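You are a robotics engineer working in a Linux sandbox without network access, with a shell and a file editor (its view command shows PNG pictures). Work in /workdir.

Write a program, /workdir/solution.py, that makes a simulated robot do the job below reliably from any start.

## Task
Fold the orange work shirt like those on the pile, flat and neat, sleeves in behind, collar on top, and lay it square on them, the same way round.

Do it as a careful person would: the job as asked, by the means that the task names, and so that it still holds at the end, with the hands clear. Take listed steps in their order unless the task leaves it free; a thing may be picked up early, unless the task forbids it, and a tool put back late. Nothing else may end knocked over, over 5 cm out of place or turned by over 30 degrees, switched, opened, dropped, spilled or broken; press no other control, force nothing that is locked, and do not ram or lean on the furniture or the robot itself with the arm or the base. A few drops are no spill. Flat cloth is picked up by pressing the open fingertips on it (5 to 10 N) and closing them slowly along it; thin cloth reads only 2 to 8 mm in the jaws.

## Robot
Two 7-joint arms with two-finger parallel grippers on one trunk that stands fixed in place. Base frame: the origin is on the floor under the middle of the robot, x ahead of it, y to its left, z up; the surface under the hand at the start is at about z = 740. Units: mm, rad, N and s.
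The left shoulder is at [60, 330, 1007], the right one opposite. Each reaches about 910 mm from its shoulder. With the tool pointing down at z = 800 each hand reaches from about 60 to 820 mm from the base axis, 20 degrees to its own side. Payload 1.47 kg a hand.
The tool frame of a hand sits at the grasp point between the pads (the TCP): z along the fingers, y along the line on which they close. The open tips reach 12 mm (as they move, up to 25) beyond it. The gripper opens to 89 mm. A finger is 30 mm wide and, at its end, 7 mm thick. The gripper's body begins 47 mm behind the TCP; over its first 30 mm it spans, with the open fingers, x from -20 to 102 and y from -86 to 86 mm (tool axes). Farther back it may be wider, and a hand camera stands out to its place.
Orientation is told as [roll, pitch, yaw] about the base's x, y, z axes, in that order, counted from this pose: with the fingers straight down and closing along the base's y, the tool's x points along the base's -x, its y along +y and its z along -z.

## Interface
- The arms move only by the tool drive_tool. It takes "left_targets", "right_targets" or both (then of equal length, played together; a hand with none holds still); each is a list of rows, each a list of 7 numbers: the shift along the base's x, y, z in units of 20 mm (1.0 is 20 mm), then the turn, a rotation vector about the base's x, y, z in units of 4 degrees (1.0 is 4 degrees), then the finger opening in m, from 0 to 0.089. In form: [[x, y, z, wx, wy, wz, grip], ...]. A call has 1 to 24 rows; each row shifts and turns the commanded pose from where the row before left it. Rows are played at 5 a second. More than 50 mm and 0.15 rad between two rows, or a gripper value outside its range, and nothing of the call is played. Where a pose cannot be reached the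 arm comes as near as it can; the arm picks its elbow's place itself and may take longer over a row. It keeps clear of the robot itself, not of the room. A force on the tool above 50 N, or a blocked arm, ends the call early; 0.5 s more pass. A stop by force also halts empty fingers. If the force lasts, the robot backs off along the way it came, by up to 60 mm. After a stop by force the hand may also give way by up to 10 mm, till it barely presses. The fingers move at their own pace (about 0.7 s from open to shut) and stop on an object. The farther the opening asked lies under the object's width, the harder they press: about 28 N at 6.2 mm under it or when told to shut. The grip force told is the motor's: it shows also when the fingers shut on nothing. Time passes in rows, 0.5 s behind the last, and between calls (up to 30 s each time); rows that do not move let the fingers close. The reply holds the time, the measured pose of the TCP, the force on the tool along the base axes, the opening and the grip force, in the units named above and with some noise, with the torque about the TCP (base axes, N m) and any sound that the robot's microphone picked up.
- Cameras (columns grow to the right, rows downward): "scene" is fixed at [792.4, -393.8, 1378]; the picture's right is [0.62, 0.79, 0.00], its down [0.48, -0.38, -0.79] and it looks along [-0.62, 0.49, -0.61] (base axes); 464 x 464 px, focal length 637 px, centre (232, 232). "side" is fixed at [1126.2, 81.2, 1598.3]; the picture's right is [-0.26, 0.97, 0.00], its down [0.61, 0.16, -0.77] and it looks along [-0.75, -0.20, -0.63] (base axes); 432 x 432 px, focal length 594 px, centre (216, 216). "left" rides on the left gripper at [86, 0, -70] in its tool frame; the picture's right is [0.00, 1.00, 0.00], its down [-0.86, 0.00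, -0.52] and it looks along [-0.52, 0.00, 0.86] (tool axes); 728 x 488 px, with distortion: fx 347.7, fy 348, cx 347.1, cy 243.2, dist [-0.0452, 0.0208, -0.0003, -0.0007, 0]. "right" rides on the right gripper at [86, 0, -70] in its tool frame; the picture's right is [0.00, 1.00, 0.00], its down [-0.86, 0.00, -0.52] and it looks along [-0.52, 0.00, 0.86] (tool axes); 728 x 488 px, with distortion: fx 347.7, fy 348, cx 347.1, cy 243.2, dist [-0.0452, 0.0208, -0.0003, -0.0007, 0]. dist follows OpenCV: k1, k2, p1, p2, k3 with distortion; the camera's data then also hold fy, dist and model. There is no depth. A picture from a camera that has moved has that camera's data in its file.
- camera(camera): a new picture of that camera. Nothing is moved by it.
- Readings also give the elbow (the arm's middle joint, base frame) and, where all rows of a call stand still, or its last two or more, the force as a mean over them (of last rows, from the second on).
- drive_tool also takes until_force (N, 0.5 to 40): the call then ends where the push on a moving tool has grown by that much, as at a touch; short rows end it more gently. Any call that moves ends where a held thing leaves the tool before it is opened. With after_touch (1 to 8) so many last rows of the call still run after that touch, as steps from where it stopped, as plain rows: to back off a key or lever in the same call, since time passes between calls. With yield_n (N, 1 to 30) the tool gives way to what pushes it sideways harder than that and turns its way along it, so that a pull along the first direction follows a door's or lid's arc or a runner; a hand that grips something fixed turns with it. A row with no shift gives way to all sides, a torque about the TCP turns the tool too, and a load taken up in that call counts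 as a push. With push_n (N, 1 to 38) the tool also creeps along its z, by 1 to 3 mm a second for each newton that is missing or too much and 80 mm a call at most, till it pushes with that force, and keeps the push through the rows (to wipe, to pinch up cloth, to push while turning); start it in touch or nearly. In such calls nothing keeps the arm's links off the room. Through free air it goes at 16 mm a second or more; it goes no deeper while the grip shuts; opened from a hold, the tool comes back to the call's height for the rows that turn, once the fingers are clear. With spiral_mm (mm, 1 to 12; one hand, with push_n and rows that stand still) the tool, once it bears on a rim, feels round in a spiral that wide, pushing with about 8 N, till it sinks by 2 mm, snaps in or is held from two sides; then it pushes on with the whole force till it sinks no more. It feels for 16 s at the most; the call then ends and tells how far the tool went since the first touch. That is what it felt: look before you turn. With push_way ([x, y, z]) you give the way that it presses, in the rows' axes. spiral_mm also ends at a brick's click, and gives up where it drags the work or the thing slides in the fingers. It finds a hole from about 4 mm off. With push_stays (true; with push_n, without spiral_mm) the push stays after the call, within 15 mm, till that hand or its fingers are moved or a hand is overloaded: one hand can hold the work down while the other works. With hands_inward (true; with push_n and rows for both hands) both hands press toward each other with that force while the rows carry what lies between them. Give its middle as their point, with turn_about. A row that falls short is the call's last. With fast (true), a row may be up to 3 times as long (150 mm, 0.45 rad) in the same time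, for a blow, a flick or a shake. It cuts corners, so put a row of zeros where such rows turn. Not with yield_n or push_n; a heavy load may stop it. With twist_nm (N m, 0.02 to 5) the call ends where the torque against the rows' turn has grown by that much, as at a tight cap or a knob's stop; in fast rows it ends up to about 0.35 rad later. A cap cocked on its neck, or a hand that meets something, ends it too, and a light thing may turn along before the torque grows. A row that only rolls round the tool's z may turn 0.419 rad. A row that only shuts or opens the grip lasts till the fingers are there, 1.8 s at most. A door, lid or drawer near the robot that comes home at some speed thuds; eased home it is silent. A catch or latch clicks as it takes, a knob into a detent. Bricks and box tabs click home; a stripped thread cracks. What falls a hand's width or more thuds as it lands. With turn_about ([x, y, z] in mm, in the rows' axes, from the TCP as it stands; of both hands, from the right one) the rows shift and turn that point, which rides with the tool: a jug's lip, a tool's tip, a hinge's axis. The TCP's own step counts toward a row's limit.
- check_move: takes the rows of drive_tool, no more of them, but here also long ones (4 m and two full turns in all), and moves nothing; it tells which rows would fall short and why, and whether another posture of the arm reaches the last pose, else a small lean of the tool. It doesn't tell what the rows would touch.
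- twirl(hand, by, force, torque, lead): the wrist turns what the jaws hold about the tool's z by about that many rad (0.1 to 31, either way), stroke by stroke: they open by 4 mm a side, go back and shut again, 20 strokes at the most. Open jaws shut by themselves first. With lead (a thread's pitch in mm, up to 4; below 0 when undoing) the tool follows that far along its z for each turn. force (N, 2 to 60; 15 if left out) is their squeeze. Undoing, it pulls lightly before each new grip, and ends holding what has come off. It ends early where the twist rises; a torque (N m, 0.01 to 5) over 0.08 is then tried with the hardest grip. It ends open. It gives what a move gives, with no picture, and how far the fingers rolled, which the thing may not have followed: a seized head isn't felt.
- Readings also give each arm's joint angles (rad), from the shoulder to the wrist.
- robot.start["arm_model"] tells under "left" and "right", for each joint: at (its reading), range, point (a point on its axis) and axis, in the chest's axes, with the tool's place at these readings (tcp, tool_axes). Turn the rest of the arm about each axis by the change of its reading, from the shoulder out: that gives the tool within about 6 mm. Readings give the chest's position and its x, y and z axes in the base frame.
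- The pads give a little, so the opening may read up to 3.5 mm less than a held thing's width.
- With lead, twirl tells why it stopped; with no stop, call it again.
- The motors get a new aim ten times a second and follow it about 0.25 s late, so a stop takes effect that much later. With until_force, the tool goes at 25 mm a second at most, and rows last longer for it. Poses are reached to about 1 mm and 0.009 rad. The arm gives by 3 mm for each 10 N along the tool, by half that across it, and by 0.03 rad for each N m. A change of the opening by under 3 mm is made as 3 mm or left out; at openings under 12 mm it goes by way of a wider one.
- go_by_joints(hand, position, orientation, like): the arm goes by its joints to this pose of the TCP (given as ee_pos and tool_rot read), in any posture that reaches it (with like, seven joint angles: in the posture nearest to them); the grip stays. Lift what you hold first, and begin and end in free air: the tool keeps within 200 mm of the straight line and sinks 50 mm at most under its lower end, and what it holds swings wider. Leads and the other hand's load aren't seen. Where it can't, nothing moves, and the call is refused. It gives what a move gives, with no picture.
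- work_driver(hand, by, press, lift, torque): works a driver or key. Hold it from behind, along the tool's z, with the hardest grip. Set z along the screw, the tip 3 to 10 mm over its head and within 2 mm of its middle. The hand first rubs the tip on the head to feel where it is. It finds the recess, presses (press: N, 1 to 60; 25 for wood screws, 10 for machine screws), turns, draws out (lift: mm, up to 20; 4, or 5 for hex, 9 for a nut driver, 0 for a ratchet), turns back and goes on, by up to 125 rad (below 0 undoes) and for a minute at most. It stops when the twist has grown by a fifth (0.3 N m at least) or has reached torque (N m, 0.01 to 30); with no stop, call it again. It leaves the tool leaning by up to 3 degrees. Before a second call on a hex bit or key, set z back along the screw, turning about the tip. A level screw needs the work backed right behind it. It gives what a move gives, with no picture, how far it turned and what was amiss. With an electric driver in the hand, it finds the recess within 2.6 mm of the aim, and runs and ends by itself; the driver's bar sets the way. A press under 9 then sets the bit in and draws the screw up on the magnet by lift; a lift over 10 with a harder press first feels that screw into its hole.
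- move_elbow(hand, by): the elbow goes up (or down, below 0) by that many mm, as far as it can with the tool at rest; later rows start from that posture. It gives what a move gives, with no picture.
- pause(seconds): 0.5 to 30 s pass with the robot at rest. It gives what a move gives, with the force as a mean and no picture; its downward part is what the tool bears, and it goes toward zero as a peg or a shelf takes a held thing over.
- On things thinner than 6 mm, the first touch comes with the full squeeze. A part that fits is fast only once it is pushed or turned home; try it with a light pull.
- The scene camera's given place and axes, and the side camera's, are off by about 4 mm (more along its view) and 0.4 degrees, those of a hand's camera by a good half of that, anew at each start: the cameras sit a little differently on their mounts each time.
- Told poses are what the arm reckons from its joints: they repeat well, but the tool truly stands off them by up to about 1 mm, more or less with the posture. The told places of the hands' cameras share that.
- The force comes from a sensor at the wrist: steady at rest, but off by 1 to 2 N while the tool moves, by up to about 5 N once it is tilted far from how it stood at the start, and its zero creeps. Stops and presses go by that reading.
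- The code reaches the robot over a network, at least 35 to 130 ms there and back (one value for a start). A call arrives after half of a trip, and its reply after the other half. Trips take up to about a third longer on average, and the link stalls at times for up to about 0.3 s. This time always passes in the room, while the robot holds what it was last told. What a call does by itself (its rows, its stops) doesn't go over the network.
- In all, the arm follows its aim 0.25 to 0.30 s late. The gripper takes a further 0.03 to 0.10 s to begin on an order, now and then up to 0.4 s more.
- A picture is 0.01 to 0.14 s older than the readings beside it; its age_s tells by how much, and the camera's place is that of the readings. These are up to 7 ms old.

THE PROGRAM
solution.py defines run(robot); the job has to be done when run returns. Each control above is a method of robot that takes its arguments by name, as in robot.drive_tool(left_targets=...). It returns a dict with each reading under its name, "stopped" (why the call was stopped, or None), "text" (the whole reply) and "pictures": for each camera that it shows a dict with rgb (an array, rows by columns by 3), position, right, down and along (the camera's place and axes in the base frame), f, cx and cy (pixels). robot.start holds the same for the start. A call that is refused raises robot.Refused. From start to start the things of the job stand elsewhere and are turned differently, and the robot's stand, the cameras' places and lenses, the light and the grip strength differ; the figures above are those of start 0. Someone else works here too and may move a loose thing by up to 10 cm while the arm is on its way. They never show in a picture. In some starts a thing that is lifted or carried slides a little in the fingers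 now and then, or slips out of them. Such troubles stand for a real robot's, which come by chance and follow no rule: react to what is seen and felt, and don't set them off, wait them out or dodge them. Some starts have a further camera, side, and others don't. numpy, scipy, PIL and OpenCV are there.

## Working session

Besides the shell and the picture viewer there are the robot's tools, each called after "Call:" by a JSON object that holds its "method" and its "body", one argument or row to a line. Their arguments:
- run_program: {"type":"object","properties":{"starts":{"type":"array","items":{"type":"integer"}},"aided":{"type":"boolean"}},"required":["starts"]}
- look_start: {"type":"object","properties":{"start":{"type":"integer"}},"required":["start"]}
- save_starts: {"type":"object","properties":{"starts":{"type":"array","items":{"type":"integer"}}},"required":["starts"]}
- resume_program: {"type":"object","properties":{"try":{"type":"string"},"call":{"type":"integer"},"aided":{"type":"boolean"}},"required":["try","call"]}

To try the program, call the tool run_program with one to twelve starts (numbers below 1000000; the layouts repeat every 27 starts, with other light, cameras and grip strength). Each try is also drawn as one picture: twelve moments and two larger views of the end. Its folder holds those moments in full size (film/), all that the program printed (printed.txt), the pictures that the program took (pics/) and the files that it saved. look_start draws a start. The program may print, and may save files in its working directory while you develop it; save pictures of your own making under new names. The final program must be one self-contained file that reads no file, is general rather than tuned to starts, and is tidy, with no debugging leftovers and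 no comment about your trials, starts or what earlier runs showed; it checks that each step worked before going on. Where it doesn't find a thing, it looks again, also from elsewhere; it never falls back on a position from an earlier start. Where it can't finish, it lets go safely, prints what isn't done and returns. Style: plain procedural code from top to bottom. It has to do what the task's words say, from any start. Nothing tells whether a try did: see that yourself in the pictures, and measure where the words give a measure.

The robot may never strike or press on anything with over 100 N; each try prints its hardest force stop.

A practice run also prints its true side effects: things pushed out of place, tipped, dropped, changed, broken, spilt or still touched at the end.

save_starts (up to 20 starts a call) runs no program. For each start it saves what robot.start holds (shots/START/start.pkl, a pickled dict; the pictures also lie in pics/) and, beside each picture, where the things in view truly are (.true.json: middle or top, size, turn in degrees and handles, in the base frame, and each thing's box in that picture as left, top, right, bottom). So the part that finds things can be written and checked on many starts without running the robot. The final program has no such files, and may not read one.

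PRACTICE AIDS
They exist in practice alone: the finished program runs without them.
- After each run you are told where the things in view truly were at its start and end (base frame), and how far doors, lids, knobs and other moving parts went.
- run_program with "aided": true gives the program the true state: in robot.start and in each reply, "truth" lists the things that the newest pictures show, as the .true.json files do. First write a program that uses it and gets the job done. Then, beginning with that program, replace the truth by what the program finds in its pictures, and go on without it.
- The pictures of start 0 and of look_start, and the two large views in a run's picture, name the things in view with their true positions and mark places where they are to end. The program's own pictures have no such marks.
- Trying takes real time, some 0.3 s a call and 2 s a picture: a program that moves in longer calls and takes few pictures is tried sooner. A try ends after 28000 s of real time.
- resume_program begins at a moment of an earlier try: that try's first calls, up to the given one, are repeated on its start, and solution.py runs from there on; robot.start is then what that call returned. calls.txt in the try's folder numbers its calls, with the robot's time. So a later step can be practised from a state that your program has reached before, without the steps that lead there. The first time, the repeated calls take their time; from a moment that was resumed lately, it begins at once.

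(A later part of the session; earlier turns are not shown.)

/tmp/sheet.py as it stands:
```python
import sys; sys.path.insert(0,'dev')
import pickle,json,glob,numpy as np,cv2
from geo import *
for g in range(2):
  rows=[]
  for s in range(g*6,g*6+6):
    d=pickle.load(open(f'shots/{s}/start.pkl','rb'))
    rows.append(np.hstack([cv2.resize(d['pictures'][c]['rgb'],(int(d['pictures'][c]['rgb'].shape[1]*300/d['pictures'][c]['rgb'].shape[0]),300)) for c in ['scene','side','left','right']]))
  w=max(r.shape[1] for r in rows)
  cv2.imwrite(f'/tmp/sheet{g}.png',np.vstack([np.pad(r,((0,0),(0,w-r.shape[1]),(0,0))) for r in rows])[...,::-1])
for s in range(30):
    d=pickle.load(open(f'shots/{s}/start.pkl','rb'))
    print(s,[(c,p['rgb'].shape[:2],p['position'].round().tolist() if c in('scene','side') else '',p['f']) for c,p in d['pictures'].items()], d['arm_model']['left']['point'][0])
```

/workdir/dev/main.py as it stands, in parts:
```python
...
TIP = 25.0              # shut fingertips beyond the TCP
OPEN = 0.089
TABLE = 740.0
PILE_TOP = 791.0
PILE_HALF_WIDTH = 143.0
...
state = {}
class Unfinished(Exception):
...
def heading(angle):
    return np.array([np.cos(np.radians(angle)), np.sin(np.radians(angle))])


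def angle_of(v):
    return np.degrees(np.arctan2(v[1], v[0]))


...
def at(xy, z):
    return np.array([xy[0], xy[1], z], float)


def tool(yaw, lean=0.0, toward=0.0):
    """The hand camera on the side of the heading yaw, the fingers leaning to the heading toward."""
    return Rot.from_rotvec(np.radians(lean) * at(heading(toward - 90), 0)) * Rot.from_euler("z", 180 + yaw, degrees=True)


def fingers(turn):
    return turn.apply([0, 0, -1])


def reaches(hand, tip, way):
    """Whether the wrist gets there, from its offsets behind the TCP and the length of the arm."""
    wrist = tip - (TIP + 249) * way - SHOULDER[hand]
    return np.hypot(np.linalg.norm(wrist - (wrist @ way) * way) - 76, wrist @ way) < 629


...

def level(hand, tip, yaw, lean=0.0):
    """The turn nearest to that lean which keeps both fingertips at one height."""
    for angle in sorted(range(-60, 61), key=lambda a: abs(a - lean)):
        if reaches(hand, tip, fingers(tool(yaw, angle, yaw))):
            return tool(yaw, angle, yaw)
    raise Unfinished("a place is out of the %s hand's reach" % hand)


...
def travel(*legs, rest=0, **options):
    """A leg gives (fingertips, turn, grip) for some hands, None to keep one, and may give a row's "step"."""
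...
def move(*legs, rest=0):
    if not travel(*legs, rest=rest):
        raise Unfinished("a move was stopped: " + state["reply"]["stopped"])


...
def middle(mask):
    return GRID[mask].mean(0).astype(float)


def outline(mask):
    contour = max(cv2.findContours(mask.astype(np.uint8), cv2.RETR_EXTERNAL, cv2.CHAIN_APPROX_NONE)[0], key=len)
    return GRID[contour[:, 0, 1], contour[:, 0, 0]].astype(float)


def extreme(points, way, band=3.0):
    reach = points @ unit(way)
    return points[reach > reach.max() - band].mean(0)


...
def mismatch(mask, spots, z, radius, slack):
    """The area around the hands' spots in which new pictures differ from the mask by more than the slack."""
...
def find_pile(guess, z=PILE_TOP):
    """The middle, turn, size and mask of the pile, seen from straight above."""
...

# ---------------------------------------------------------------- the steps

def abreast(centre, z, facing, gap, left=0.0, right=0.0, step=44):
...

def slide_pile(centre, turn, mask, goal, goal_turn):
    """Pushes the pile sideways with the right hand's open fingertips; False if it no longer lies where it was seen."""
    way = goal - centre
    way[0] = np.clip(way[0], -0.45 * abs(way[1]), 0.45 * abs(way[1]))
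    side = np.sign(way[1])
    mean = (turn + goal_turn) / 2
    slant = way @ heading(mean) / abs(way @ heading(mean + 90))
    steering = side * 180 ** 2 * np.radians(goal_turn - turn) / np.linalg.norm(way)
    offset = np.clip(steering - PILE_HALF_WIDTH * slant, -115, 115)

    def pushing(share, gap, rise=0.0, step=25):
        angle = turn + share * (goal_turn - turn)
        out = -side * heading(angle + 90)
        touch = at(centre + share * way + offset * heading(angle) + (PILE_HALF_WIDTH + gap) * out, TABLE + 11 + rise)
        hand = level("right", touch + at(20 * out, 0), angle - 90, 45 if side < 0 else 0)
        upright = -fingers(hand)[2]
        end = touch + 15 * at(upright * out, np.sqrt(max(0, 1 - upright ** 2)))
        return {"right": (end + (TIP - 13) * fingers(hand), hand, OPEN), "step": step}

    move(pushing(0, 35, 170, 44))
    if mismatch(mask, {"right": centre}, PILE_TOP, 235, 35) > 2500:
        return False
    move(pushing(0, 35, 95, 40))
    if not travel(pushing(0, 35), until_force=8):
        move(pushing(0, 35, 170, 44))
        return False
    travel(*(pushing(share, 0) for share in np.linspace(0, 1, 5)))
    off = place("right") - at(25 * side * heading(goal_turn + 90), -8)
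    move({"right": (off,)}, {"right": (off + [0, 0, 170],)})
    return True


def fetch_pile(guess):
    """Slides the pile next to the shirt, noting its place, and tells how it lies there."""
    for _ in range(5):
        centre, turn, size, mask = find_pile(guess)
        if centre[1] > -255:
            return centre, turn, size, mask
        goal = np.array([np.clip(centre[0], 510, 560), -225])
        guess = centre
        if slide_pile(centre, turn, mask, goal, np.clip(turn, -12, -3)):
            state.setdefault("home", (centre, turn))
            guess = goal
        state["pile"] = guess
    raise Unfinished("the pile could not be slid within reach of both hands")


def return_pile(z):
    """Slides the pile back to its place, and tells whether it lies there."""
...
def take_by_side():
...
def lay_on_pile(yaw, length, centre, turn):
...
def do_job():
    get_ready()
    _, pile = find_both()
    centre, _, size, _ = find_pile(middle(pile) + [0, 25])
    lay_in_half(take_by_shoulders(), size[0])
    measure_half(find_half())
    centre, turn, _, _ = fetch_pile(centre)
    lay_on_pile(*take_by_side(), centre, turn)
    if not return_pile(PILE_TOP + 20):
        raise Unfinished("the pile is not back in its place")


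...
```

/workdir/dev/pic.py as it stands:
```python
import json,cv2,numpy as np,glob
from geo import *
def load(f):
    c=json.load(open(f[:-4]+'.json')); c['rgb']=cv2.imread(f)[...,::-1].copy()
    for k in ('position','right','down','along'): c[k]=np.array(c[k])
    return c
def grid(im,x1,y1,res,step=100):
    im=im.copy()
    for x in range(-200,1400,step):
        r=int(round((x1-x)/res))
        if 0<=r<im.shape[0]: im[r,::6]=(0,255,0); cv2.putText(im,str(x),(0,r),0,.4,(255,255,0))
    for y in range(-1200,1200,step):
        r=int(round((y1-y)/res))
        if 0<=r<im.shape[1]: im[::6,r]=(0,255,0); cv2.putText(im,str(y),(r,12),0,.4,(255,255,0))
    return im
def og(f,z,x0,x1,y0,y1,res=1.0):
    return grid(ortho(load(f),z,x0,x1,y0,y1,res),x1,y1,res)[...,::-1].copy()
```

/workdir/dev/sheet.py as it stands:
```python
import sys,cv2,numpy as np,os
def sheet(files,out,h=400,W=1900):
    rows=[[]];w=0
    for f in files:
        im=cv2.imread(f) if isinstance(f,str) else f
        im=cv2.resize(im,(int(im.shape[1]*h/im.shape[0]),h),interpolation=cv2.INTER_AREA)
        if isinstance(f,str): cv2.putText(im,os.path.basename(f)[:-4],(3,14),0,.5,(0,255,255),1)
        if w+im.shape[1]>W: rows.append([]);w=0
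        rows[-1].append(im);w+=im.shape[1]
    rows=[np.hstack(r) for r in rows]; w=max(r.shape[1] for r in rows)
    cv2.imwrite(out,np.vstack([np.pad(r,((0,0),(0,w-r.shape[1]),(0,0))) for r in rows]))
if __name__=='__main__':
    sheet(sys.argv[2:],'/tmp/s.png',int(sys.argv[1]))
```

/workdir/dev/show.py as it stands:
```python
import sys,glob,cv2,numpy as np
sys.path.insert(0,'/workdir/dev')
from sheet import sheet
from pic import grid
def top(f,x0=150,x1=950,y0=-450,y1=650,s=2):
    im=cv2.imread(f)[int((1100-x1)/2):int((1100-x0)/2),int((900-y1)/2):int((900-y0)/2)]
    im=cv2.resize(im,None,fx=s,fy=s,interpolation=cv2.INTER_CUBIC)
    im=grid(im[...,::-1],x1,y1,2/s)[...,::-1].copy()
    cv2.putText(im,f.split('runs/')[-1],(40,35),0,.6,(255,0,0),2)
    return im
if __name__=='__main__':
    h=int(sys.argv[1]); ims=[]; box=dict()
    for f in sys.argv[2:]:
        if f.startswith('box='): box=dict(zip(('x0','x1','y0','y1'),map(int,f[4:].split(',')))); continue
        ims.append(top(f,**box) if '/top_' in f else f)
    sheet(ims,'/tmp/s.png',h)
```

```bash
cd /workdir && python3 - <<'EOF'
s = open('dev/main.py').read()

def rep(old, new):
    global s
    assert s.count(old) == 1, (s.count(old), old)
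    s = s.replace(old, new)

a, b = s.index("def slide_pile("), s.index("def fetch_pile(")
s = s[:a] + '''def slide_pile(centre, turn, mask, goal, goal_turn):
    """Pushes the pile sideways with the right hand's open fingertips; False if it no longer lies where it was seen."""
    way = goal - centre
    way[0] = np.clip(way[0], -0.45 * abs(way[1]), 0.45 * abs(way[1]))
    side = np.sign(way[1])
    mean = (turn + goal_turn) / 2
    slant = way @ heading(mean) / abs(way @ heading(mean + 90))
    steering = side * 180 ** 2 * np.radians(goal_turn - turn) / np.linalg.norm(way)
    offset = np.clip(steering - PILE_HALF_WIDTH * slant, -115, 115)
    outside = at(centre - side * (PILE_HALF_WIDTH + 60) * heading(turn + 90), TABLE)
    while offset > -115 and not leans("right", outside + at(offset * heading(turn), 0), turn - side * 90):
        offset -= 5

    def pushing(share, gap, rise=0.0, step=30):
        angle = turn + share * (goal_turn - turn)
        out = -side * heading(angle + 90)
        touch = at(centre + share * way + offset * heading(angle) + (PILE_HALF_WIDTH + gap) * out, TABLE + 4 + rise)
        hand = level("right", touch + at(20 * out, 0), angle_of(out), -8)
        upright = -fingers(hand)[2]
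        end = touch + 15 * at(upright * out, np.sqrt(max(0, 1 - upright ** 2)))
        return {"right": (end + (TIP - 13) * fingers(hand), hand, OPEN), "step": step}

    move(pushing(0, 35, 170, 44))
    if mismatch(mask, {"right": centre}, PILE_TOP, 235, 35) > 2500:
        return False
    move(pushing(0, 35, 100, 40))
    if not travel(pushing(0, 35), until_force=8):
        move(pushing(0, 35, 170, 44))
        return False
    for share in np.linspace(0, 1, int(np.linalg.norm(way) / 90) + 2)[1:]:
        move(pushing(share, 0))
        if np.linalg.norm(state["reply"]["right_force"]) > 6:
            move(pushing(share, 8, 2))
    move(pushing(1, 25, 5), pushing(1, 25, 170, 44))
    return True


''' + s[b:]

rep('''def level(hand, tip, yaw, lean=0.0):
    """The turn nearest to that lean which keeps both fingertips at one height."""
    for angle in sorted(range(-60, 61), key=lambda a: abs(a - lean)):
        if reaches(hand, tip, fingers(tool(yaw, angle, yaw))):
            return tool(yaw, angle, yaw)
    raise Unfinished("a place is out of the %s hand's reach" % hand)
''', '''def leans(hand, tip, yaw):
    """The leans that reach the place with both fingertips at one height."""
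    return [lean for lean in range(-20, 56) if reaches(hand, tip, fingers(tool(yaw, lean, yaw)))]


def level(hand, tip, yaw, lean=0.0):
    possible = leans(hand, tip, yaw)
    if not possible:
        raise Unfinished("a place is out of the %s hand's reach" % hand)
    return tool(yaw, min(possible, key=lambda other: abs(other - lean)), yaw)
''')
open('dev/main.py', 'w').write(s)
EOF
ls shots | wc -l; cat > /tmp/reach.py <<'EOF'
import sys,glob,json,numpy as np
sys.path.insert(0,'/workdir/dev')
import main as m
from scipy.spatial.transform import Rotation as Rot
seen=[]
for d in sorted(glob.glob('/workdir/shots/*'),key=lambda p:int(p.split('/')[-1])):
    pile=None
    for f in glob.glob(d+'/pics/*.true.json')+glob.glob(d+'/*.true.json'):
        t=json.load(open(f)); t=t['things'] if isinstance(t,dict) and 'things' in t else t
        for x in t:
            if 'own_corners' not in x and x['centre'][2]>780: pile=x
    if pile is None: print(d,'no pile'); continue
    c=np.array(pile['centre'][:2]); turn=pile['yaw']+90
    log=[]
    m.move=lambda *legs,**k: log.extend(legs)
    m.travel=lambda *legs,**k: True
    m.mismatch=lambda *a: 0
    m.state['reply']={'right_force':[0,0,0]}
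    goal=np.array([np.clip(c[0],510,560),-225]); gt=np.clip(turn,-12,-3)
    try:
        m.slide_pile(c,turn,None,goal,gt); a=[round(np.degrees(np.arccos(-m.fingers(l['right'][1])[2]))) for l in log]; p=log[1]['right'][0].round(); log.clear()
        m.slide_pile(goal,gt,None,c,turn); b=[round(np.degrees(np.arccos(-m.fingers(l['right'][1])[2]))) for l in log]
        print(d.split('/')[-1],c,turn,p,a,b)
    except Exception as e: print(d,c,turn,repr(e))
EOF
python3 /tmp/reach.py
```

```text
30
0 [ 506. -603.] 6.0 [ 507. -795.  834.] [6, 8, 8, 8, 8, 8, 8, 8, 8] [8, 8, 8, 8, 8, 8, 8, 8, 8]
1 [ 546. -624.] 15.0 [ 557. -821.  833.] [6, 2, 8, 8, 8, 8, 8, 8, 8] [8, 8, 8, 8, 8, 8, 8, 8, 8]
2 [ 469. -537.] -3.0 [ 448. -727.  834.] [8, 8, 8, 8, 8, 8, 8, 8] [8, 8, 8, 8, 8, 8, 8, 8]
/workdir/shots/3 no pile
4 [ 439. -601.] 5.0 [ 414. -795.  834.] [8, 8, 8, 8, 8, 8, 8, 8, 8] [8, 8, 8, 8, 8, 8, 8, 8, 8]
5 [ 504. -442.] 18.0 [ 489. -648.  834.] [8, 8, 8, 8, 8, 8, 8] [8, 8, 8, 8, 8, 8, 8]
/workdir/shots/6 no pile
7 [ 459. -523.] -4.0 [ 431. -713.  834.] [8, 8, 8, 8, 8, 8, 8, 8] [8, 8, 8, 8, 8, 8, 8, 8]
8 [ 570. -438.] -11.0 [ 568. -632.  834.] [8, 8, 8, 8, 8, 8, 8] [8, 8, 8, 8, 8, 8, 8]
9 [ 510. -597.] -4.0 [ 507. -788.  834.] [8, 8, 8, 8, 8, 8, 8, 8, 8] [8, 8, 8, 8, 8, 8, 8, 8, 8]
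10 [ 604. -431.] 0.0 [ 630. -622.  834.] [8, 8, 8, 8, 8, 8, 8] [8, 8, 8, 8, 8, 8, 8]
/workdir/shots/11 no pile
12 [ 601. -459.] 1.0 [ 622. -650.  834.] [8, 8, 8, 8, 8, 8, 8] [8, 8, 8, 8, 8, 8, 8]
/workdir/shots/13 no pile
14 [ 454. -578.] -9.0 [ 424. -767.  834.] [8, 8, 8, 8, 8, 8, 8, 8] [8, 8, 8, 8, 8, 8, 8, 8]
15 [ 494. -476.] 4.0 [ 481. -669.  834.] [8, 8, 8, 8, 8, 8, 8] [8, 8, 8, 8, 8, 8, 8]
16 [ 484. -460.] -4.0 [ 465. -650.  834.] [8, 8, 8, 8, 8, 8, 8] [8, 8, 8, 8, 8, 8, 8]
17 [ 473. -483.] 15.0 [ 450. -687.  834.] [8, 8, 8, 8, 8, 8, 8] [8, 8, 8, 8, 8, 8, 8]
/workdir/shots/18 no pile
19 [ 530. -524.] -9.0 [ 522. -716.  834.] [8, 8, 8, 8, 8, 8, 8, 8] [8, 8, 8, 8, 8, 8, 8, 8]
/workdir/shots/20 no pile
21 [ 537. -502.] -6.0 [ 532. -694.  834.] [8, 8, 8, 8, 8, 8, 8, 8] [8, 8, 8, 8, 8, 8, 8, 8]
22 [ 546. -483.] -15.0 [ 536. -678.  834.] [8, 8, 8, 8, 8, 8, 8] [8, 8, 8, 8, 8, 8, 8]
23 [ 650. -602.] -7.0 [ 674. -804.  844.] [45, 40, 1, 8, 8, 8, 8, 8, 8] [8, 8, 8, 8, 8, 8, 8, 8, 8]
24 [ 534. -613.] 17.0 [ 546. -811.  832.] [3, 1, 8, 8, 8, 8, 8, 8, 8] [8, 8, 8, 8, 8, 8, 8, 8, 8]
25 [ 429. -570.] -4.0 [ 393. -759.  834.] [8, 8, 8, 8, 8, 8, 8, 8] [8, 8, 8, 8, 8, 8, 8, 8]
26 [ 600. -432.] 14.0 [ 615. -625.  834.] [8, 8, 8, 8, 8, 8, 8] [8, 8, 8, 8, 8, 8, 8]
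27 [ 506. -603.] 6.0 [ 507. -795.  834.] [6, 8, 8, 8, 8, 8, 8, 8, 8] [8, 8, 8, 8, 8, 8, 8, 8, 8]
28 [ 546. -624.] 15.0 [ 557. -821.  833.] [6, 2, 8, 8, 8, 8, 8, 8, 8] [8, 8, 8, 8, 8, 8, 8, 8, 8]
29 [ 469. -537.] -3.0 [ 448. -727.  834.] [8, 8, 8, 8, 8, 8, 8, 8] [8, 8, 8, 8, 8, 8, 8, 8]
```

```bash
cd /workdir && python3 - <<'EOF'
s = open('dev/main.py').read()

def rep(old, new):
    global s
    assert s.count(old) == 1, (s.count(old), old)
    s = s.replace(old, new)

rep('''    outside = at(centre - side * (PILE_HALF_WIDTH + 60) * heading(turn + 90), TABLE)
    while offset > -115 and not leans("right", outside + at(offset * heading(turn), 0), turn - side * 90):
''', '''    outside = centre - side * (PILE_HALF_WIDTH + 60) * heading(turn + 90)
    while offset > -115 and not all(leans("right", at(outside + offset * heading(turn), z), turn - side * 90)
                                    for z in (TABLE, TABLE + 90, TABLE + 175)):
''')
rep('''# ---------------------------------------------------------------- the steps
''', '''def measure_folded(mask, pile, turn):
    """How far the outline lies beyond the pile's at the near, right, far and left edge, and the collar off its middle."""
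    axes = np.array([heading(turn), heading(turn + 90)])
    new, old = outline(mask) @ axes.T, outline(pile) @ axes.T
    beyond = np.concatenate([old.min(0) - new.min(0), new.max(0) - old.max(0)])
    centre = (new[:, 1].min() + new[:, 1].max()) / 2
    points = [extreme(new[np.abs(new[:, 1] - centre - side * 70) < 45], [1, 0], 2) for side in (1, -1)]
    return beyond, (points[0][1] + points[1][1]) / 2 - centre, points[0][1] - points[1][1]


# ---------------------------------------------------------------- the steps
''')
rep('''    centre, turn, _, _ = fetch_pile(centre)
    lay_on_pile(*take_by_side(), centre, turn)
''', '''    centre, turn, _, pile = fetch_pile(centre)
    lay_on_pile(*take_by_side(), centre, turn)
    measure_folded(find_pile(centre, PILE_TOP + 18)[3], pile, turn)
''')
rep("return_pile(PILE_TOP + 20)", "return_pile(PILE_TOP + 18)")
open('dev/main.py', 'w').write(s)
EOF
python3 /tmp/reach.py | grep "^23 " ; cat dev/main.py dev/wrap.py > solution.py
```

```text
23 [ 650. -602.] -7.0 [ 674. -804.  844.] [45, 40, 1, 8, 8, 8, 8, 8, 8] [8, 8, 8, 8, 8, 8, 8, 8, 8]
```

Call:
{"method": "run_program", "body": {
  "starts": [5,26,3,24],
  "aided": true
}}

```text
start 5: the program ran to its end; ended at 141 s after 72 calls; force stops 0; side effects: wear pile was pushed out of place; picture: runs/023_start5/film.png
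truly, at the start (base frame, mm): orange work shirt middle [461.0, 65.0, 759.0], its own corners (two of the hem, then the upper outer ends) [[477.0, 315.0, 742.0], [307.0, -99.0, 745.0], [476.0, -133.0, 741.0], [554.0, 243.0, 741.0]], the middle of its top edge [553.0, 6.0, 742.0], 37% lying open; folded orange work shirt middle [504.0, -442.0, 789.0], turned -72.0 degrees; folded orange work shirt middle [510.0, -440.0, 769.0], turned -71.0 degrees; folded orange work shirt middle [507.0, -444.0, 749.0], turned -74.0 degrees
truly, at the end (base frame, mm): orange work shirt middle [501.0, -225.0, 810.0], its own corners (two of the hem, then the upper outer ends) [[631.0, -197.0, 800.0], [639.0, -264.0, 808.0], [586.0, -157.0, 800.0], [536.0, -269.0, 808.0]], the middle of its top edge [680.0, -226.0, 800.0], 27% lying open; folded orange work shirt middle [502.0, -227.0, 789.0], turned -92.0 degrees; folded orange work shirt middle [515.0, -221.0, 769.0], turned -91.0 degrees; folded orange work shirt middle [509.0, -228.0, 749.0], turned -93.0 degrees
0] F[-0.1, -0.1, 6.7] w6.4 
#45 d3 t=88.1/474 l[668, 332, 844] F[0.0, -0.2, -0.2] w4.8 r[645, 70, 844] F[-0.3, 0.3, -0.2] w6.4 
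#46 d21 t=92.9/535 l[372, 54, 1316] F[1.6, 0.1, -0.7] w4.8 r[620, 34, 1310] F[-0.9, 0.5, -0.2] w6.1 
#47 d2 t=93.9/547 l[369, 55, 1316] F[2.6, 0.0, -0.7] w4.8 r[624, 35, 1310] F[-2.9, 0.6, -0.1] w6.1 
   truth own [[659, 59, 1208], [665, 47, 944], [604, 24, 830], [574, 71, 1121]] neck [699.0, 19.0, 1190.0] top 1327.0 corners [[733, 25, 1117], [733, 25, 1117], [350, 79, 1228], [389, 1, 935]]
   view 11 791.0
#49 d24 t=100.2/652 l[349, -238, 985] F[-0.1, -0.6, 0.2] w4.5 r[618, -262, 993] F[-0.7, 0.1, -0.8] w6.1 
#50 d8 t=103.3/715 l[348, -95, 839] F[0.7, -1.1, 1.0] w4.0 r[615, -109, 841] F[-0.5, -0.7, 0.7] w6.1 
#51 d4 t=105.3/733 l[348, -95, 862] F[-0.4, 0.1, 0.1] w32.0 r[615, -109, 876] F[0.1, -0.1, -0.2] w32.0 
#52 d2 t=106.2/734 l[348, -95, 894] F[-0.3, -0.5, 0.0] w32.0 r[615, -111, 914] F[0.0, -0.2, -0.2] w32.0 
#53 d1 t=107.0/735 l[349, -95, 920] F[-0.2, -0.1, 0.1] w32.0 r[614, -107, 950] F[-0.2, 0.6, 0.0] w32.0 
#54 d12 t=110.2/738 l[436, 300, 1222] F[-0.1, 0.0, 0.5] w32.0 
#55 d8 t=112.3/740 r[446, -228, 1221] F[0.6, 0.5, -0.1] w88.8 
   truth own [[631, -197, 800], [639, -264, 808], [586, -157, 800], [536, -269, 808]] neck [680.0, -226.0, 800.0] top 832.0 corners [[685, -355, 822], [658, -85, 813], [323, -97, 812], [338, -345, 809]]
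   view 12 809.0
   find_pile -> [[506, -229], 0.8, [366, 282], 'mask']
   measure_folded -> [[3, -3, 17, 5], -8.8, 165.8]
#57 d1 t=113.3/743 r[457, -225, 1222] F[0.6, 1.1, 0.4] w88.8 
   view 13 809.0
   find_pile -> [[507, -228], 0.8, [367, 280], 'mask']
#59 d14 t=117.7/748 r[488, -34, 930] F[0.1, 0.1, -0.1] w88.8 
   view 14 791.0
   mismatch -> 11148.0
#61 d14 t=121.3/753 r[454, -228, 1221] F[0.5, 1.2, 0.0] w88.8 
   view 15 809.0
   find_pile -> [[507, -229], 0.8, [367, 282], 'mask']
#63 d14 t=124.9/757 r[488, -34, 929] F[0.7, 0.3, 0.0] w88.8 
   view 16 791.0
   mismatch -> 11484.0
#65 d14 t=128.6/761 r[454, -228, 1222] F[0.7, 1.1, 0.2] w88.8 
   view 17 809.0
   find_pile -> [[507, -229], 0.8, [367, 282], 'mask']
#67 d13 t=132.0/765 r[488, -35, 930] F[0.7, 0.4, 0.3] w88.8 
   view 18 791.0
   mismatch -> 10804.0
#69 d14 t=136.4/770 r[454, -228, 1220] F[0.6, 1.0, 0.4] w88.8 
   view 19 809.0
   find_pile -> [[507, -228], 0.8, [367, 280], 'mask']
#71 d14 t=140.8/774 r[487, -35, 930] F[0.2, 0.3, -0.1] w88.8 
   view 20 791.0
   mismatch -> 11148.0
Not done: the pile is not back in its place

start 26: the program ran to its end; ended at 135 s after 71 calls; force stops 0; side effects: wear pile was pushed out of place; picture: runs/023_start26/film.png
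truly, at the start (base frame, mm): orange work shirt middle [466.0, 96.0, 759.0], its own corners (two of the hem, then the upper outer ends) [[390.0, 334.0, 742.0], [382.0, -113.0, 745.0], [552.0, -84.0, 741.0], [488.0, 295.0, 741.0]], the middle of its top edge [573.0, 74.0, 742.0], 37% lying open; folded orange work shirt middle [600.0, -432.0, 789.0], turned -76.0 degrees; folded orange work shirt middle [607.0, -426.0, 769.0], turned -74.0 degrees; folded orange work shirt middle [604.0, -431.0, 749.0], turned -77.0 degrees
truly, at the end (base frame, mm): orange work shirt middle [557.0, -224.0, 811.0], its own corners (two of the hem, then the upper outer ends) [[709.0, -159.0, 801.0], [683.0, -230.0, 803.0], [653.0, -159.0, 800.0], [604.0, -273.0, 814.0]], the middle of its top edge [729.0, -221.0, 801.0], 27% lying open; folded orange work shirt middle [564.0, -228.0, 789.0], turned -91.0 degrees; folded orange work shirt middle [576.0, -221.0, 769.0], turned -90.0 degrees; folded orange work shirt middle [571.0, -228.0, 749.0], turned -93.0 degrees
d14 t=80.2/365 l[680, 333, 866] F[0.1, 0.1, 0.0] w88.9 r[670, 61, 864] F[0.4, 0.0, 0.0] w88.9 
   view 10 750.0
   mismatch -> 0.0
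#45 d4 t=82.7/376 l[680, 332, 783] F[0.0, 0.0, -0.1] w60.1 r[670, 62, 782] F[0.3, 0.0, 0.1] w60.1 
#46 d13 t=87.3/440 l[682, 332, 769] F[0.4, -0.5, 7.0] w6.1 r[671, 63, 771] F[0.0, 0.7, 6.6] w6.8 
#47 d3 t=88.5/465 l[660, 332, 844] F[0.3, -0.3, -0.2] w5.8 r[650, 62, 844] F[0.3, 0.3, -0.2] w6.5 
#48 d21 t=93.3/561 l[434, 55, 1316] F[3.1, 0.0, -0.9] w5.0 r[687, 37, 1308] F[-3.8, -0.5, -1.8] w6.5 
   truth own [[741, 57, 1252], [716, 58, 917], [662, 13, 837], [633, 66, 1123]] neck [746.0, 10.0, 1200.0] top 1325.0 corners [[766, -6, 1131], [782, 17, 1128], [423, 86, 1221], [456, -21, 980]]
   view 11 791.0
#50 d24 t=99.0/658 l[416, -239, 986] F[0.8, 0.1, -0.1] w4.7 r[683, -261, 992] F[-0.3, -0.1, -0.4] w6.1 
#51 d8 t=101.2/691 l[413, -98, 840] F[0.8, -1.2, 1.4] w4.7 r[679, -107, 841] F[-0.5, -1.1, 1.1] w6.5 
#52 d4 t=103.6/711 l[413, -98, 948] F[0.1, -0.3, 0.0] w31.7 r[679, -107, 950] F[0.0, 0.0, 0.0] w32.4 
#53 d12 t=106.5/714 l[437, 300, 1221] F[0.4, -0.4, 0.1] w31.7 
#54 d8 t=108.8/718 r[508, -228, 1220] F[-0.6, 0.2, -1.9] w88.9 
   truth own [[709, -159, 801], [683, -230, 803], [653, -159, 800], [604, -273, 814]] neck [729.0, -221.0, 801.0] top 837.0 corners [[737, -359, 825], [702, -84, 818], [393, -97, 821], [388, -334, 818]]
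   view 12 809.0
   find_pile -> [[566, -225], 0.0, [368, 278], 'mask']
   measure_folded -> [[3, -4, 14, 4], 4.4, 144.8]
#56 d1 t=109.7/720 r[508, -225, 1223] F[-1.0, -0.3, -1.4] w88.9 
   view 13 809.0
   find_pile -> [[565, -225], 0.0, [366, 278], 'mask']
#58 d13 t=113.1/724 r[522, -30, 929] F[-0.1, 0.0, 0.2] w88.9 
   view 14 791.0
   mismatch -> 9896.0
#60 d13 t=116.5/729 r[510, -225, 1221] F[-0.7, 0.1, -1.3] w88.9 
   view 15 809.0
   find_pile -> [[566, -226], 0.0, [368, 276], 'mask']
#62 d13 t=120.0/733 r[524, -32, 929] F[-0.3, -0.1, 0.0] w88.9 
   view 16 791.0
   mismatch -> 9756.0
#64 d13 t=123.6/738 r[513, -226, 1221] F[-0.4, -0.9, -1.3] w88.9 
   view 17 809.0
   find_pile -> [[566, -225], 0.0, [368, 278], 'mask']
#66 d13 t=127.2/742 r[522, -30, 928] F[-0.3, 0.3, 0.1] w88.9 
   view 18 791.0
   mismatch -> 9776.0
#68 d13 t=130.5/747 r[513, -225, 1223] F[-0.5, -0.4, -1.3] w88.9 
   view 19 809.0
   find_pile -> [[566, -226], 0.0, [368, 276], 'mask']
#70 d14 t=134.9/752 r[523, -31, 929] F[-0.3, 0.1, 0.0] w88.9 
   view 20 791.0
   mismatch -> 9544.0
Not done: the pile is not back in its place

start 3: the program ran to its end; ended at 142 s after 72 calls; force stops 0; side effects: wear pile was pushed out of place; picture: runs/023_start3/film.png
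truly, at the start (base frame, mm): orange work shirt middle [433.0, 113.0, 759.0], its own corners (two of the hem, then the upper outer ends) [[394.0, 360.0, 742.0], [317.0, -80.0, 745.0], [489.0, -78.0, 741.0], [485.0, 306.0, 741.0]], the middle of its top edge [535.0, 74.0, 742.0], 37% lying open
truly, at the end (base frame, mm): orange work shirt middle [507.0, -222.0, 810.0], its own corners (two of the hem, then the upper outer ends) [[642.0, -192.0, 800.0], [642.0, -254.0, 802.0], [585.0, -152.0, 800.0], [568.0, -268.0, 811.0]], the middle of its top edge [690.0, -223.0, 800.0], 29% lying open; folded orange work shirt middle [515.0, -228.0, 789.0], turned -92.0 degrees; folded orange work shirt middle [528.0, -222.0, 769.0], turned -91.0 degrees; folded orange work shirt middle [522.0, -229.0, 749.0], turned -93.0 degrees
783] F[0.2, 0.2, 0.0] w60.0 
#45 d13 t=87.3/398 l[686, 335, 769] F[0.0, -0.3, 7.3] w7.6 r[670, 80, 771] F[0.3, 0.3, 7.5] w7.2 
#46 d3 t=88.7/422 l[663, 335, 844] F[-0.2, -0.1, -0.3] w7.6 r[649, 78, 844] F[0.3, 0.3, -0.1] w6.8 
#47 d1 t=89.9/438 l[666, 336, 849] F[-0.4, -0.2, -0.2] w7.6 r[651, 80, 852] F[0.1, -0.2, -0.4] w6.8 
#48 d21 t=94.7/498 l[379, 54, 1317] F[0.9, -0.4, -0.6] w7.2 r[618, 37, 1310] F[-1.0, 0.5, 0.6] w6.8 
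#49 d2 t=95.8/512 l[376, 54, 1316] F[3.4, -0.3, -0.8] w7.2 r[623, 37, 1311] F[-3.4, 0.2, 0.4] w6.8 
   truth own [[669, 61, 1217], [675, 57, 943], [611, 26, 835], [591, 70, 1127]] neck [713.0, 25.0, 1192.0] top 1334.0 corners [[700, -5, 1264], [742, 46, 1120], [362, 80, 1213], [354, 42, 1278]]
   view 11 791.0
#51 d24 t=102.2/617 l[360, -240, 985] F[0.8, -0.1, 0.5] w6.8 r[620, -260, 993] F[-0.9, 0.2, -0.8] w6.5 
#52 d8 t=104.5/661 l[358, -96, 840] F[0.5, -0.7, 0.9] w6.8 r[616, -107, 840] F[-0.4, -0.6, 1.1] w6.8 
#53 d4 t=106.9/684 l[358, -96, 949] F[-0.2, -0.3, 0.3] w31.5 r[615, -107, 949] F[0.7, -0.3, 0.1] w31.5 
#54 d12 t=110.0/687 l[436, 300, 1222] F[-0.4, -0.5, -0.2] w31.5 
#55 d8 t=113.0/690 r[460, -226, 1221] F[0.0, -0.2, 0.6] w88.5 
   truth own [[642, -192, 800], [642, -254, 802], [585, -152, 800], [568, -268, 811]] neck [690.0, -223.0, 800.0] top 832.0 corners [[687, -363, 805], [672, -82, 808], [337, -94, 816], [342, -342, 814]]
   view 12 809.0
   find_pile -> [[518, -225], 1.2, [367, 284], 'mask']
   measure_folded -> [[6, -6, 12, 9], -0.0, 142.0]
#57 d1 t=114.9/693 r[464, -226, 1222] F[0.3, -0.1, 0.7] w88.5 
   view 13 809.0
   find_pile -> [[518, -225], 1.2, [367, 284], 'mask']
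#59 d14 t=118.7/698 r[503, -30, 930] F[0.4, 0.0, 0.2] w88.5 
   view 14 791.0
   mismatch -> 10520.0
#61 d14 t=122.3/703 r[464, -224, 1221] F[0.0, 0.1, 0.5] w88.5 
   view 15 809.0
   find_pile -> [[518, -225], 1.2, [367, 284], 'mask']
#63 d14 t=126.0/708 r[503, -31, 929] F[0.3, -0.3, 0.1] w88.5 
   view 16 791.0
   mismatch -> 10752.0
#65 d14 t=129.7/713 r[465, -224, 1221] F[0.1, -0.4, 0.5] w88.5 
   view 17 809.0
   find_pile -> [[518, -225], 1.2, [367, 284], 'mask']
#67 d14 t=133.3/718 r[503, -31, 930] F[0.2, -0.2, 0.1] w88.5 
   view 18 791.0
   mismatch -> 10400.0
#69 d14 t=137.0/723 r[464, -224, 1222] F[0.5, -0.1, -0.2] w88.5 
   view 19 809.0
   find_pile -> [[518, -225], 1.2, [367, 284], 'mask']
#71 d14 t=141.5/728 r[502, -30, 929] F[0.2, -0.4, -0.3] w88.5 
   view 20 791.0
   mismatch -> 10552.0
Not done: the pile is not back in its place

start 24: the program ran to its end; ended at 146 s after 72 calls; force stops 0; side effects: wear pile was pushed out of place; picture: runs/023_start24/film.png
truly, at the start (base frame, mm): orange work shirt middle [418.0, -77.0, 759.0], its own corners (two of the hem, then the upper outer ends) [[364.0, 167.0, 742.0], [314.0, -277.0, 745.0], [486.0, -264.0, 741.0], [458.0, 119.0, 741.0]], the middle of its top edge [522.0, -109.0, 742.0], 37% lying open; folded orange work shirt middle [534.0, -613.0, 789.0], turned -73.0 degrees; folded orange work shirt middle [540.0, -611.0, 769.0], turned -72.0 degrees; folded orange work shirt middle [537.0, -615.0, 749.0], turned -74.0 degrees
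truly, at the end (base frame, mm): orange work shirt middle [510.0, -223.0, 811.0], its own corners (two of the hem, then the upper outer ends) [[645.0, -178.0, 801.0], [618.0, -214.0, 805.0], [602.0, -141.0, 800.0], [571.0, -264.0, 812.0]], the middle of its top edge [697.0, -227.0, 800.0], 28% lying open; folded orange work shirt middle [516.0, -228.0, 789.0], turned -92.0 degrees; folded orange work shirt middle [527.0, -223.0, 769.0], turned -90.0 degrees; folded orange work shirt middle [524.0, -227.0, 749.0], turned -92.0 degrees
0.0
   mismatch -> 0.0
#45 d4 t=87.2/410 l[684, 334, 784] F[-0.2, 0.1, -0.3] w59.7 r[678, 74, 783] F[0.0, 0.1, -0.1] w60.0 
#46 d13 t=96.2/549 l[687, 334, 770] F[0.1, -0.6, 6.3] w6.7 r[679, 76, 772] F[-1.0, 0.1, 6.8] w7.2 
#47 d3 t=97.4/573 l[664, 335, 844] F[0.0, 0.2, -0.4] w6.4 r[658, 74, 845] F[-0.1, 0.2, -0.6] w6.7 
#48 d21 t=102.3/644 l[379, 51, 1317] F[1.0, 0.5, -0.8] w6.1 r[622, 38, 1310] F[-0.9, 0.1, -0.9] w6.4 
#49 d2 t=103.3/657 l[374, 52, 1316] F[2.5, 0.3, -0.9] w6.1 r[627, 37, 1310] F[-2.7, 0.2, -0.7] w6.7 
   truth own [[668, 49, 1220], [629, 93, 914], [604, 28, 825], [593, 79, 1125]] neck [706.0, 20.0, 1183.0] top 1329.0 corners [[738, 18, 1110], [738, 18, 1110], [362, 88, 1217], [390, -28, 947]]
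   view 11 791.0
#51 d24 t=108.8/730 l[365, -242, 985] F[0.5, 0.7, -0.8] w4.1 r[630, -259, 992] F[-0.6, -0.3, -0.1] w6.4 
#52 d8 t=111.1/771 l[360, -101, 840] F[0.9, -1.0, 1.8] w3.5 r[624, -106, 840] F[-0.6, -0.5, 0.4] w6.7 
#53 d4 t=113.0/792 l[360, -100, 950] F[0.1, 0.6, 0.0] w31.9 r[624, -106, 950] F[0.2, -0.1, -0.1] w31.9 
#54 d12 t=116.0/795 l[438, 301, 1221] F[0.3, 0.1, 0.9] w31.6 
#55 d8 t=118.4/798 r[463, -228, 1223] F[-0.1, -0.1, 0.0] w88.7 
   truth own [[645, -178, 801], [618, -214, 805], [602, -141, 800], [571, -264, 812]] neck [697.0, -227.0, 800.0] top 834.0 corners [[695, -353, 816], [667, -77, 806], [337, -107, 809], [335, -336, 818]]
   view 12 809.0
   find_pile -> [[522, -221], 0.0, [376, 286], 'mask']
   measure_folded -> [[4, -4, 16, 10], -3.0, 148.0]
#57 d1 t=119.4/801 r[480, -224, 1221] F[0.1, 0.4, -0.4] w88.7 
   view 13 809.0
   find_pile -> [[523, -221], 0.0, [378, 286], 'mask']
#59 d13 t=122.8/804 r[516, -27, 929] F[0.5, 0.0, 0.3] w88.7 
   view 14 791.0
   mismatch -> 10528.0
#61 d13 t=126.2/810 r[470, -221, 1221] F[0.4, 0.0, -0.6] w88.7 
   view 15 809.0
   find_pile -> [[522, -221], 0.0, [376, 286], 'mask']
#63 d13 t=130.4/815 r[515, -28, 930] F[0.2, 0.0, -0.4] w88.7 
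   view 16 791.0
   mismatch -> 10888.0
#65 d13 t=134.7/820 r[469, -220, 1221] F[0.2, 0.1, -0.3] w88.7 
   view 17 809.0
   find_pile -> [[522, -221], 0.0, [376, 286], 'mask']
#67 d13 t=138.2/825 r[514, -26, 928] F[0.0, 0.0, -0.5] w88.7 
   view 18 791.0
   mismatch -> 11092.0
#69 d13 t=141.6/830 r[469, -221, 1223] F[-0.4, -0.5, -0.8] w88.7 
   view 19 809.0
   find_pile -> [[522, -221], 0.0, [376, 286], 'mask']
#71 d13 t=145.8/835 r[515, -27, 929] F[0.0, -0.1, -0.4] w88.7 
   view 20 791.0
   mismatch -> 10932.0
Not done: the pile is not back in its place
```

```bash
cd /workdir && for s in 5 26 3 24; do grep "measure_half\|mismatch\|find_pile" runs/023_start$s/printed.txt | head -9; echo; done; python3 dev/show.py 470 box=280,780,-450,0 runs/023_start{5,26,3,24}/top_12.png box=280,860,-80,430 runs/023_start{5,26,3,24}/top_09.png box=200,950,-550,250 runs/023_start5/top_{11,14}.png  runs/023_start26/top_{11,14}.png
```

```text
   find_pile -> [[501, -445], 18.4, [355, 282], 'mask']
   mismatch -> 0.0
   measure_half -> [{'left': [688, 332], 'right': [665, 74]}, [362, 171], [362, 314], 332.1]
   find_pile -> [[501, -446], 18.4, [355, 282], 'mask']
   mismatch -> 208.0
   find_pile -> [[499, -228], -1.6, [354, 282], 'mask']
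   measure_half -> [{'left': [688, 332], 'right': [665, 74]}, [362, 171], [362, 314], 331.9]
   mismatch -> 0.0
   find_pile -> [[506, -229], 0.8, [366, 282], 'mask']

   find_pile -> [[598, -434], 15.6, [351, 280], 'mask']
   mismatch -> 0.0
   measure_half -> [{'left': [682, 331], 'right': [671, 64]}, [354, 152], [363, 297], 322.2]
   find_pile -> [[597, -436], 15.6, [351, 280], 'mask']
   mismatch -> 140.0
   find_pile -> [[562, -228], -0.8, [351, 279], 'mask']
   measure_half -> [{'left': [681, 331], 'right': [671, 65]}, [355, 151], [362, 296], 322.4]
   mismatch -> 0.0
   find_pile -> [[566, -225], 0.0, [368, 278], 'mask']

   find_pile -> [[518, -437], 12.1, [354, 282], 'mask']
   mismatch -> 0.0
   measure_half -> [{'left': [684, 334], 'right': [669, 82]}, [368, 163], [368, 308], 335.9]
   find_pile -> [[518, -438], 12.3, [354, 282], 'mask']
   mismatch -> 172.0
   find_pile -> [[513, -227], -0.8, [353, 282], 'mask']
   measure_half -> [{'left': [684, 334], 'right': [669, 82]}, [368, 163], [368, 308], 336.1]
   mismatch -> 0.0
   find_pile -> [[518, -225], 1.2, [367, 284], 'mask']

   find_pile -> [[532, -614], 18.4, [356, 283], 'mask']
   mismatch -> 0.0
   measure_half -> [{'left': [685, 334], 'right': [678, 80]}, [367, 151], [373, 298], 333.1]
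   find_pile -> [[532, -614], 18.4, [355, 283], 'mask']
   mismatch -> 144.0
   find_pile -> [[516, -228], 0.0, [356, 280], 'mask']
   measure_half -> [{'left': [685, 334], 'right': [679, 80]}, [367, 149], [373, 296], 333.0]
   mismatch -> 0.0
   find_pile -> [[522, -221], 0.0, [376, 286], 'mask']
```

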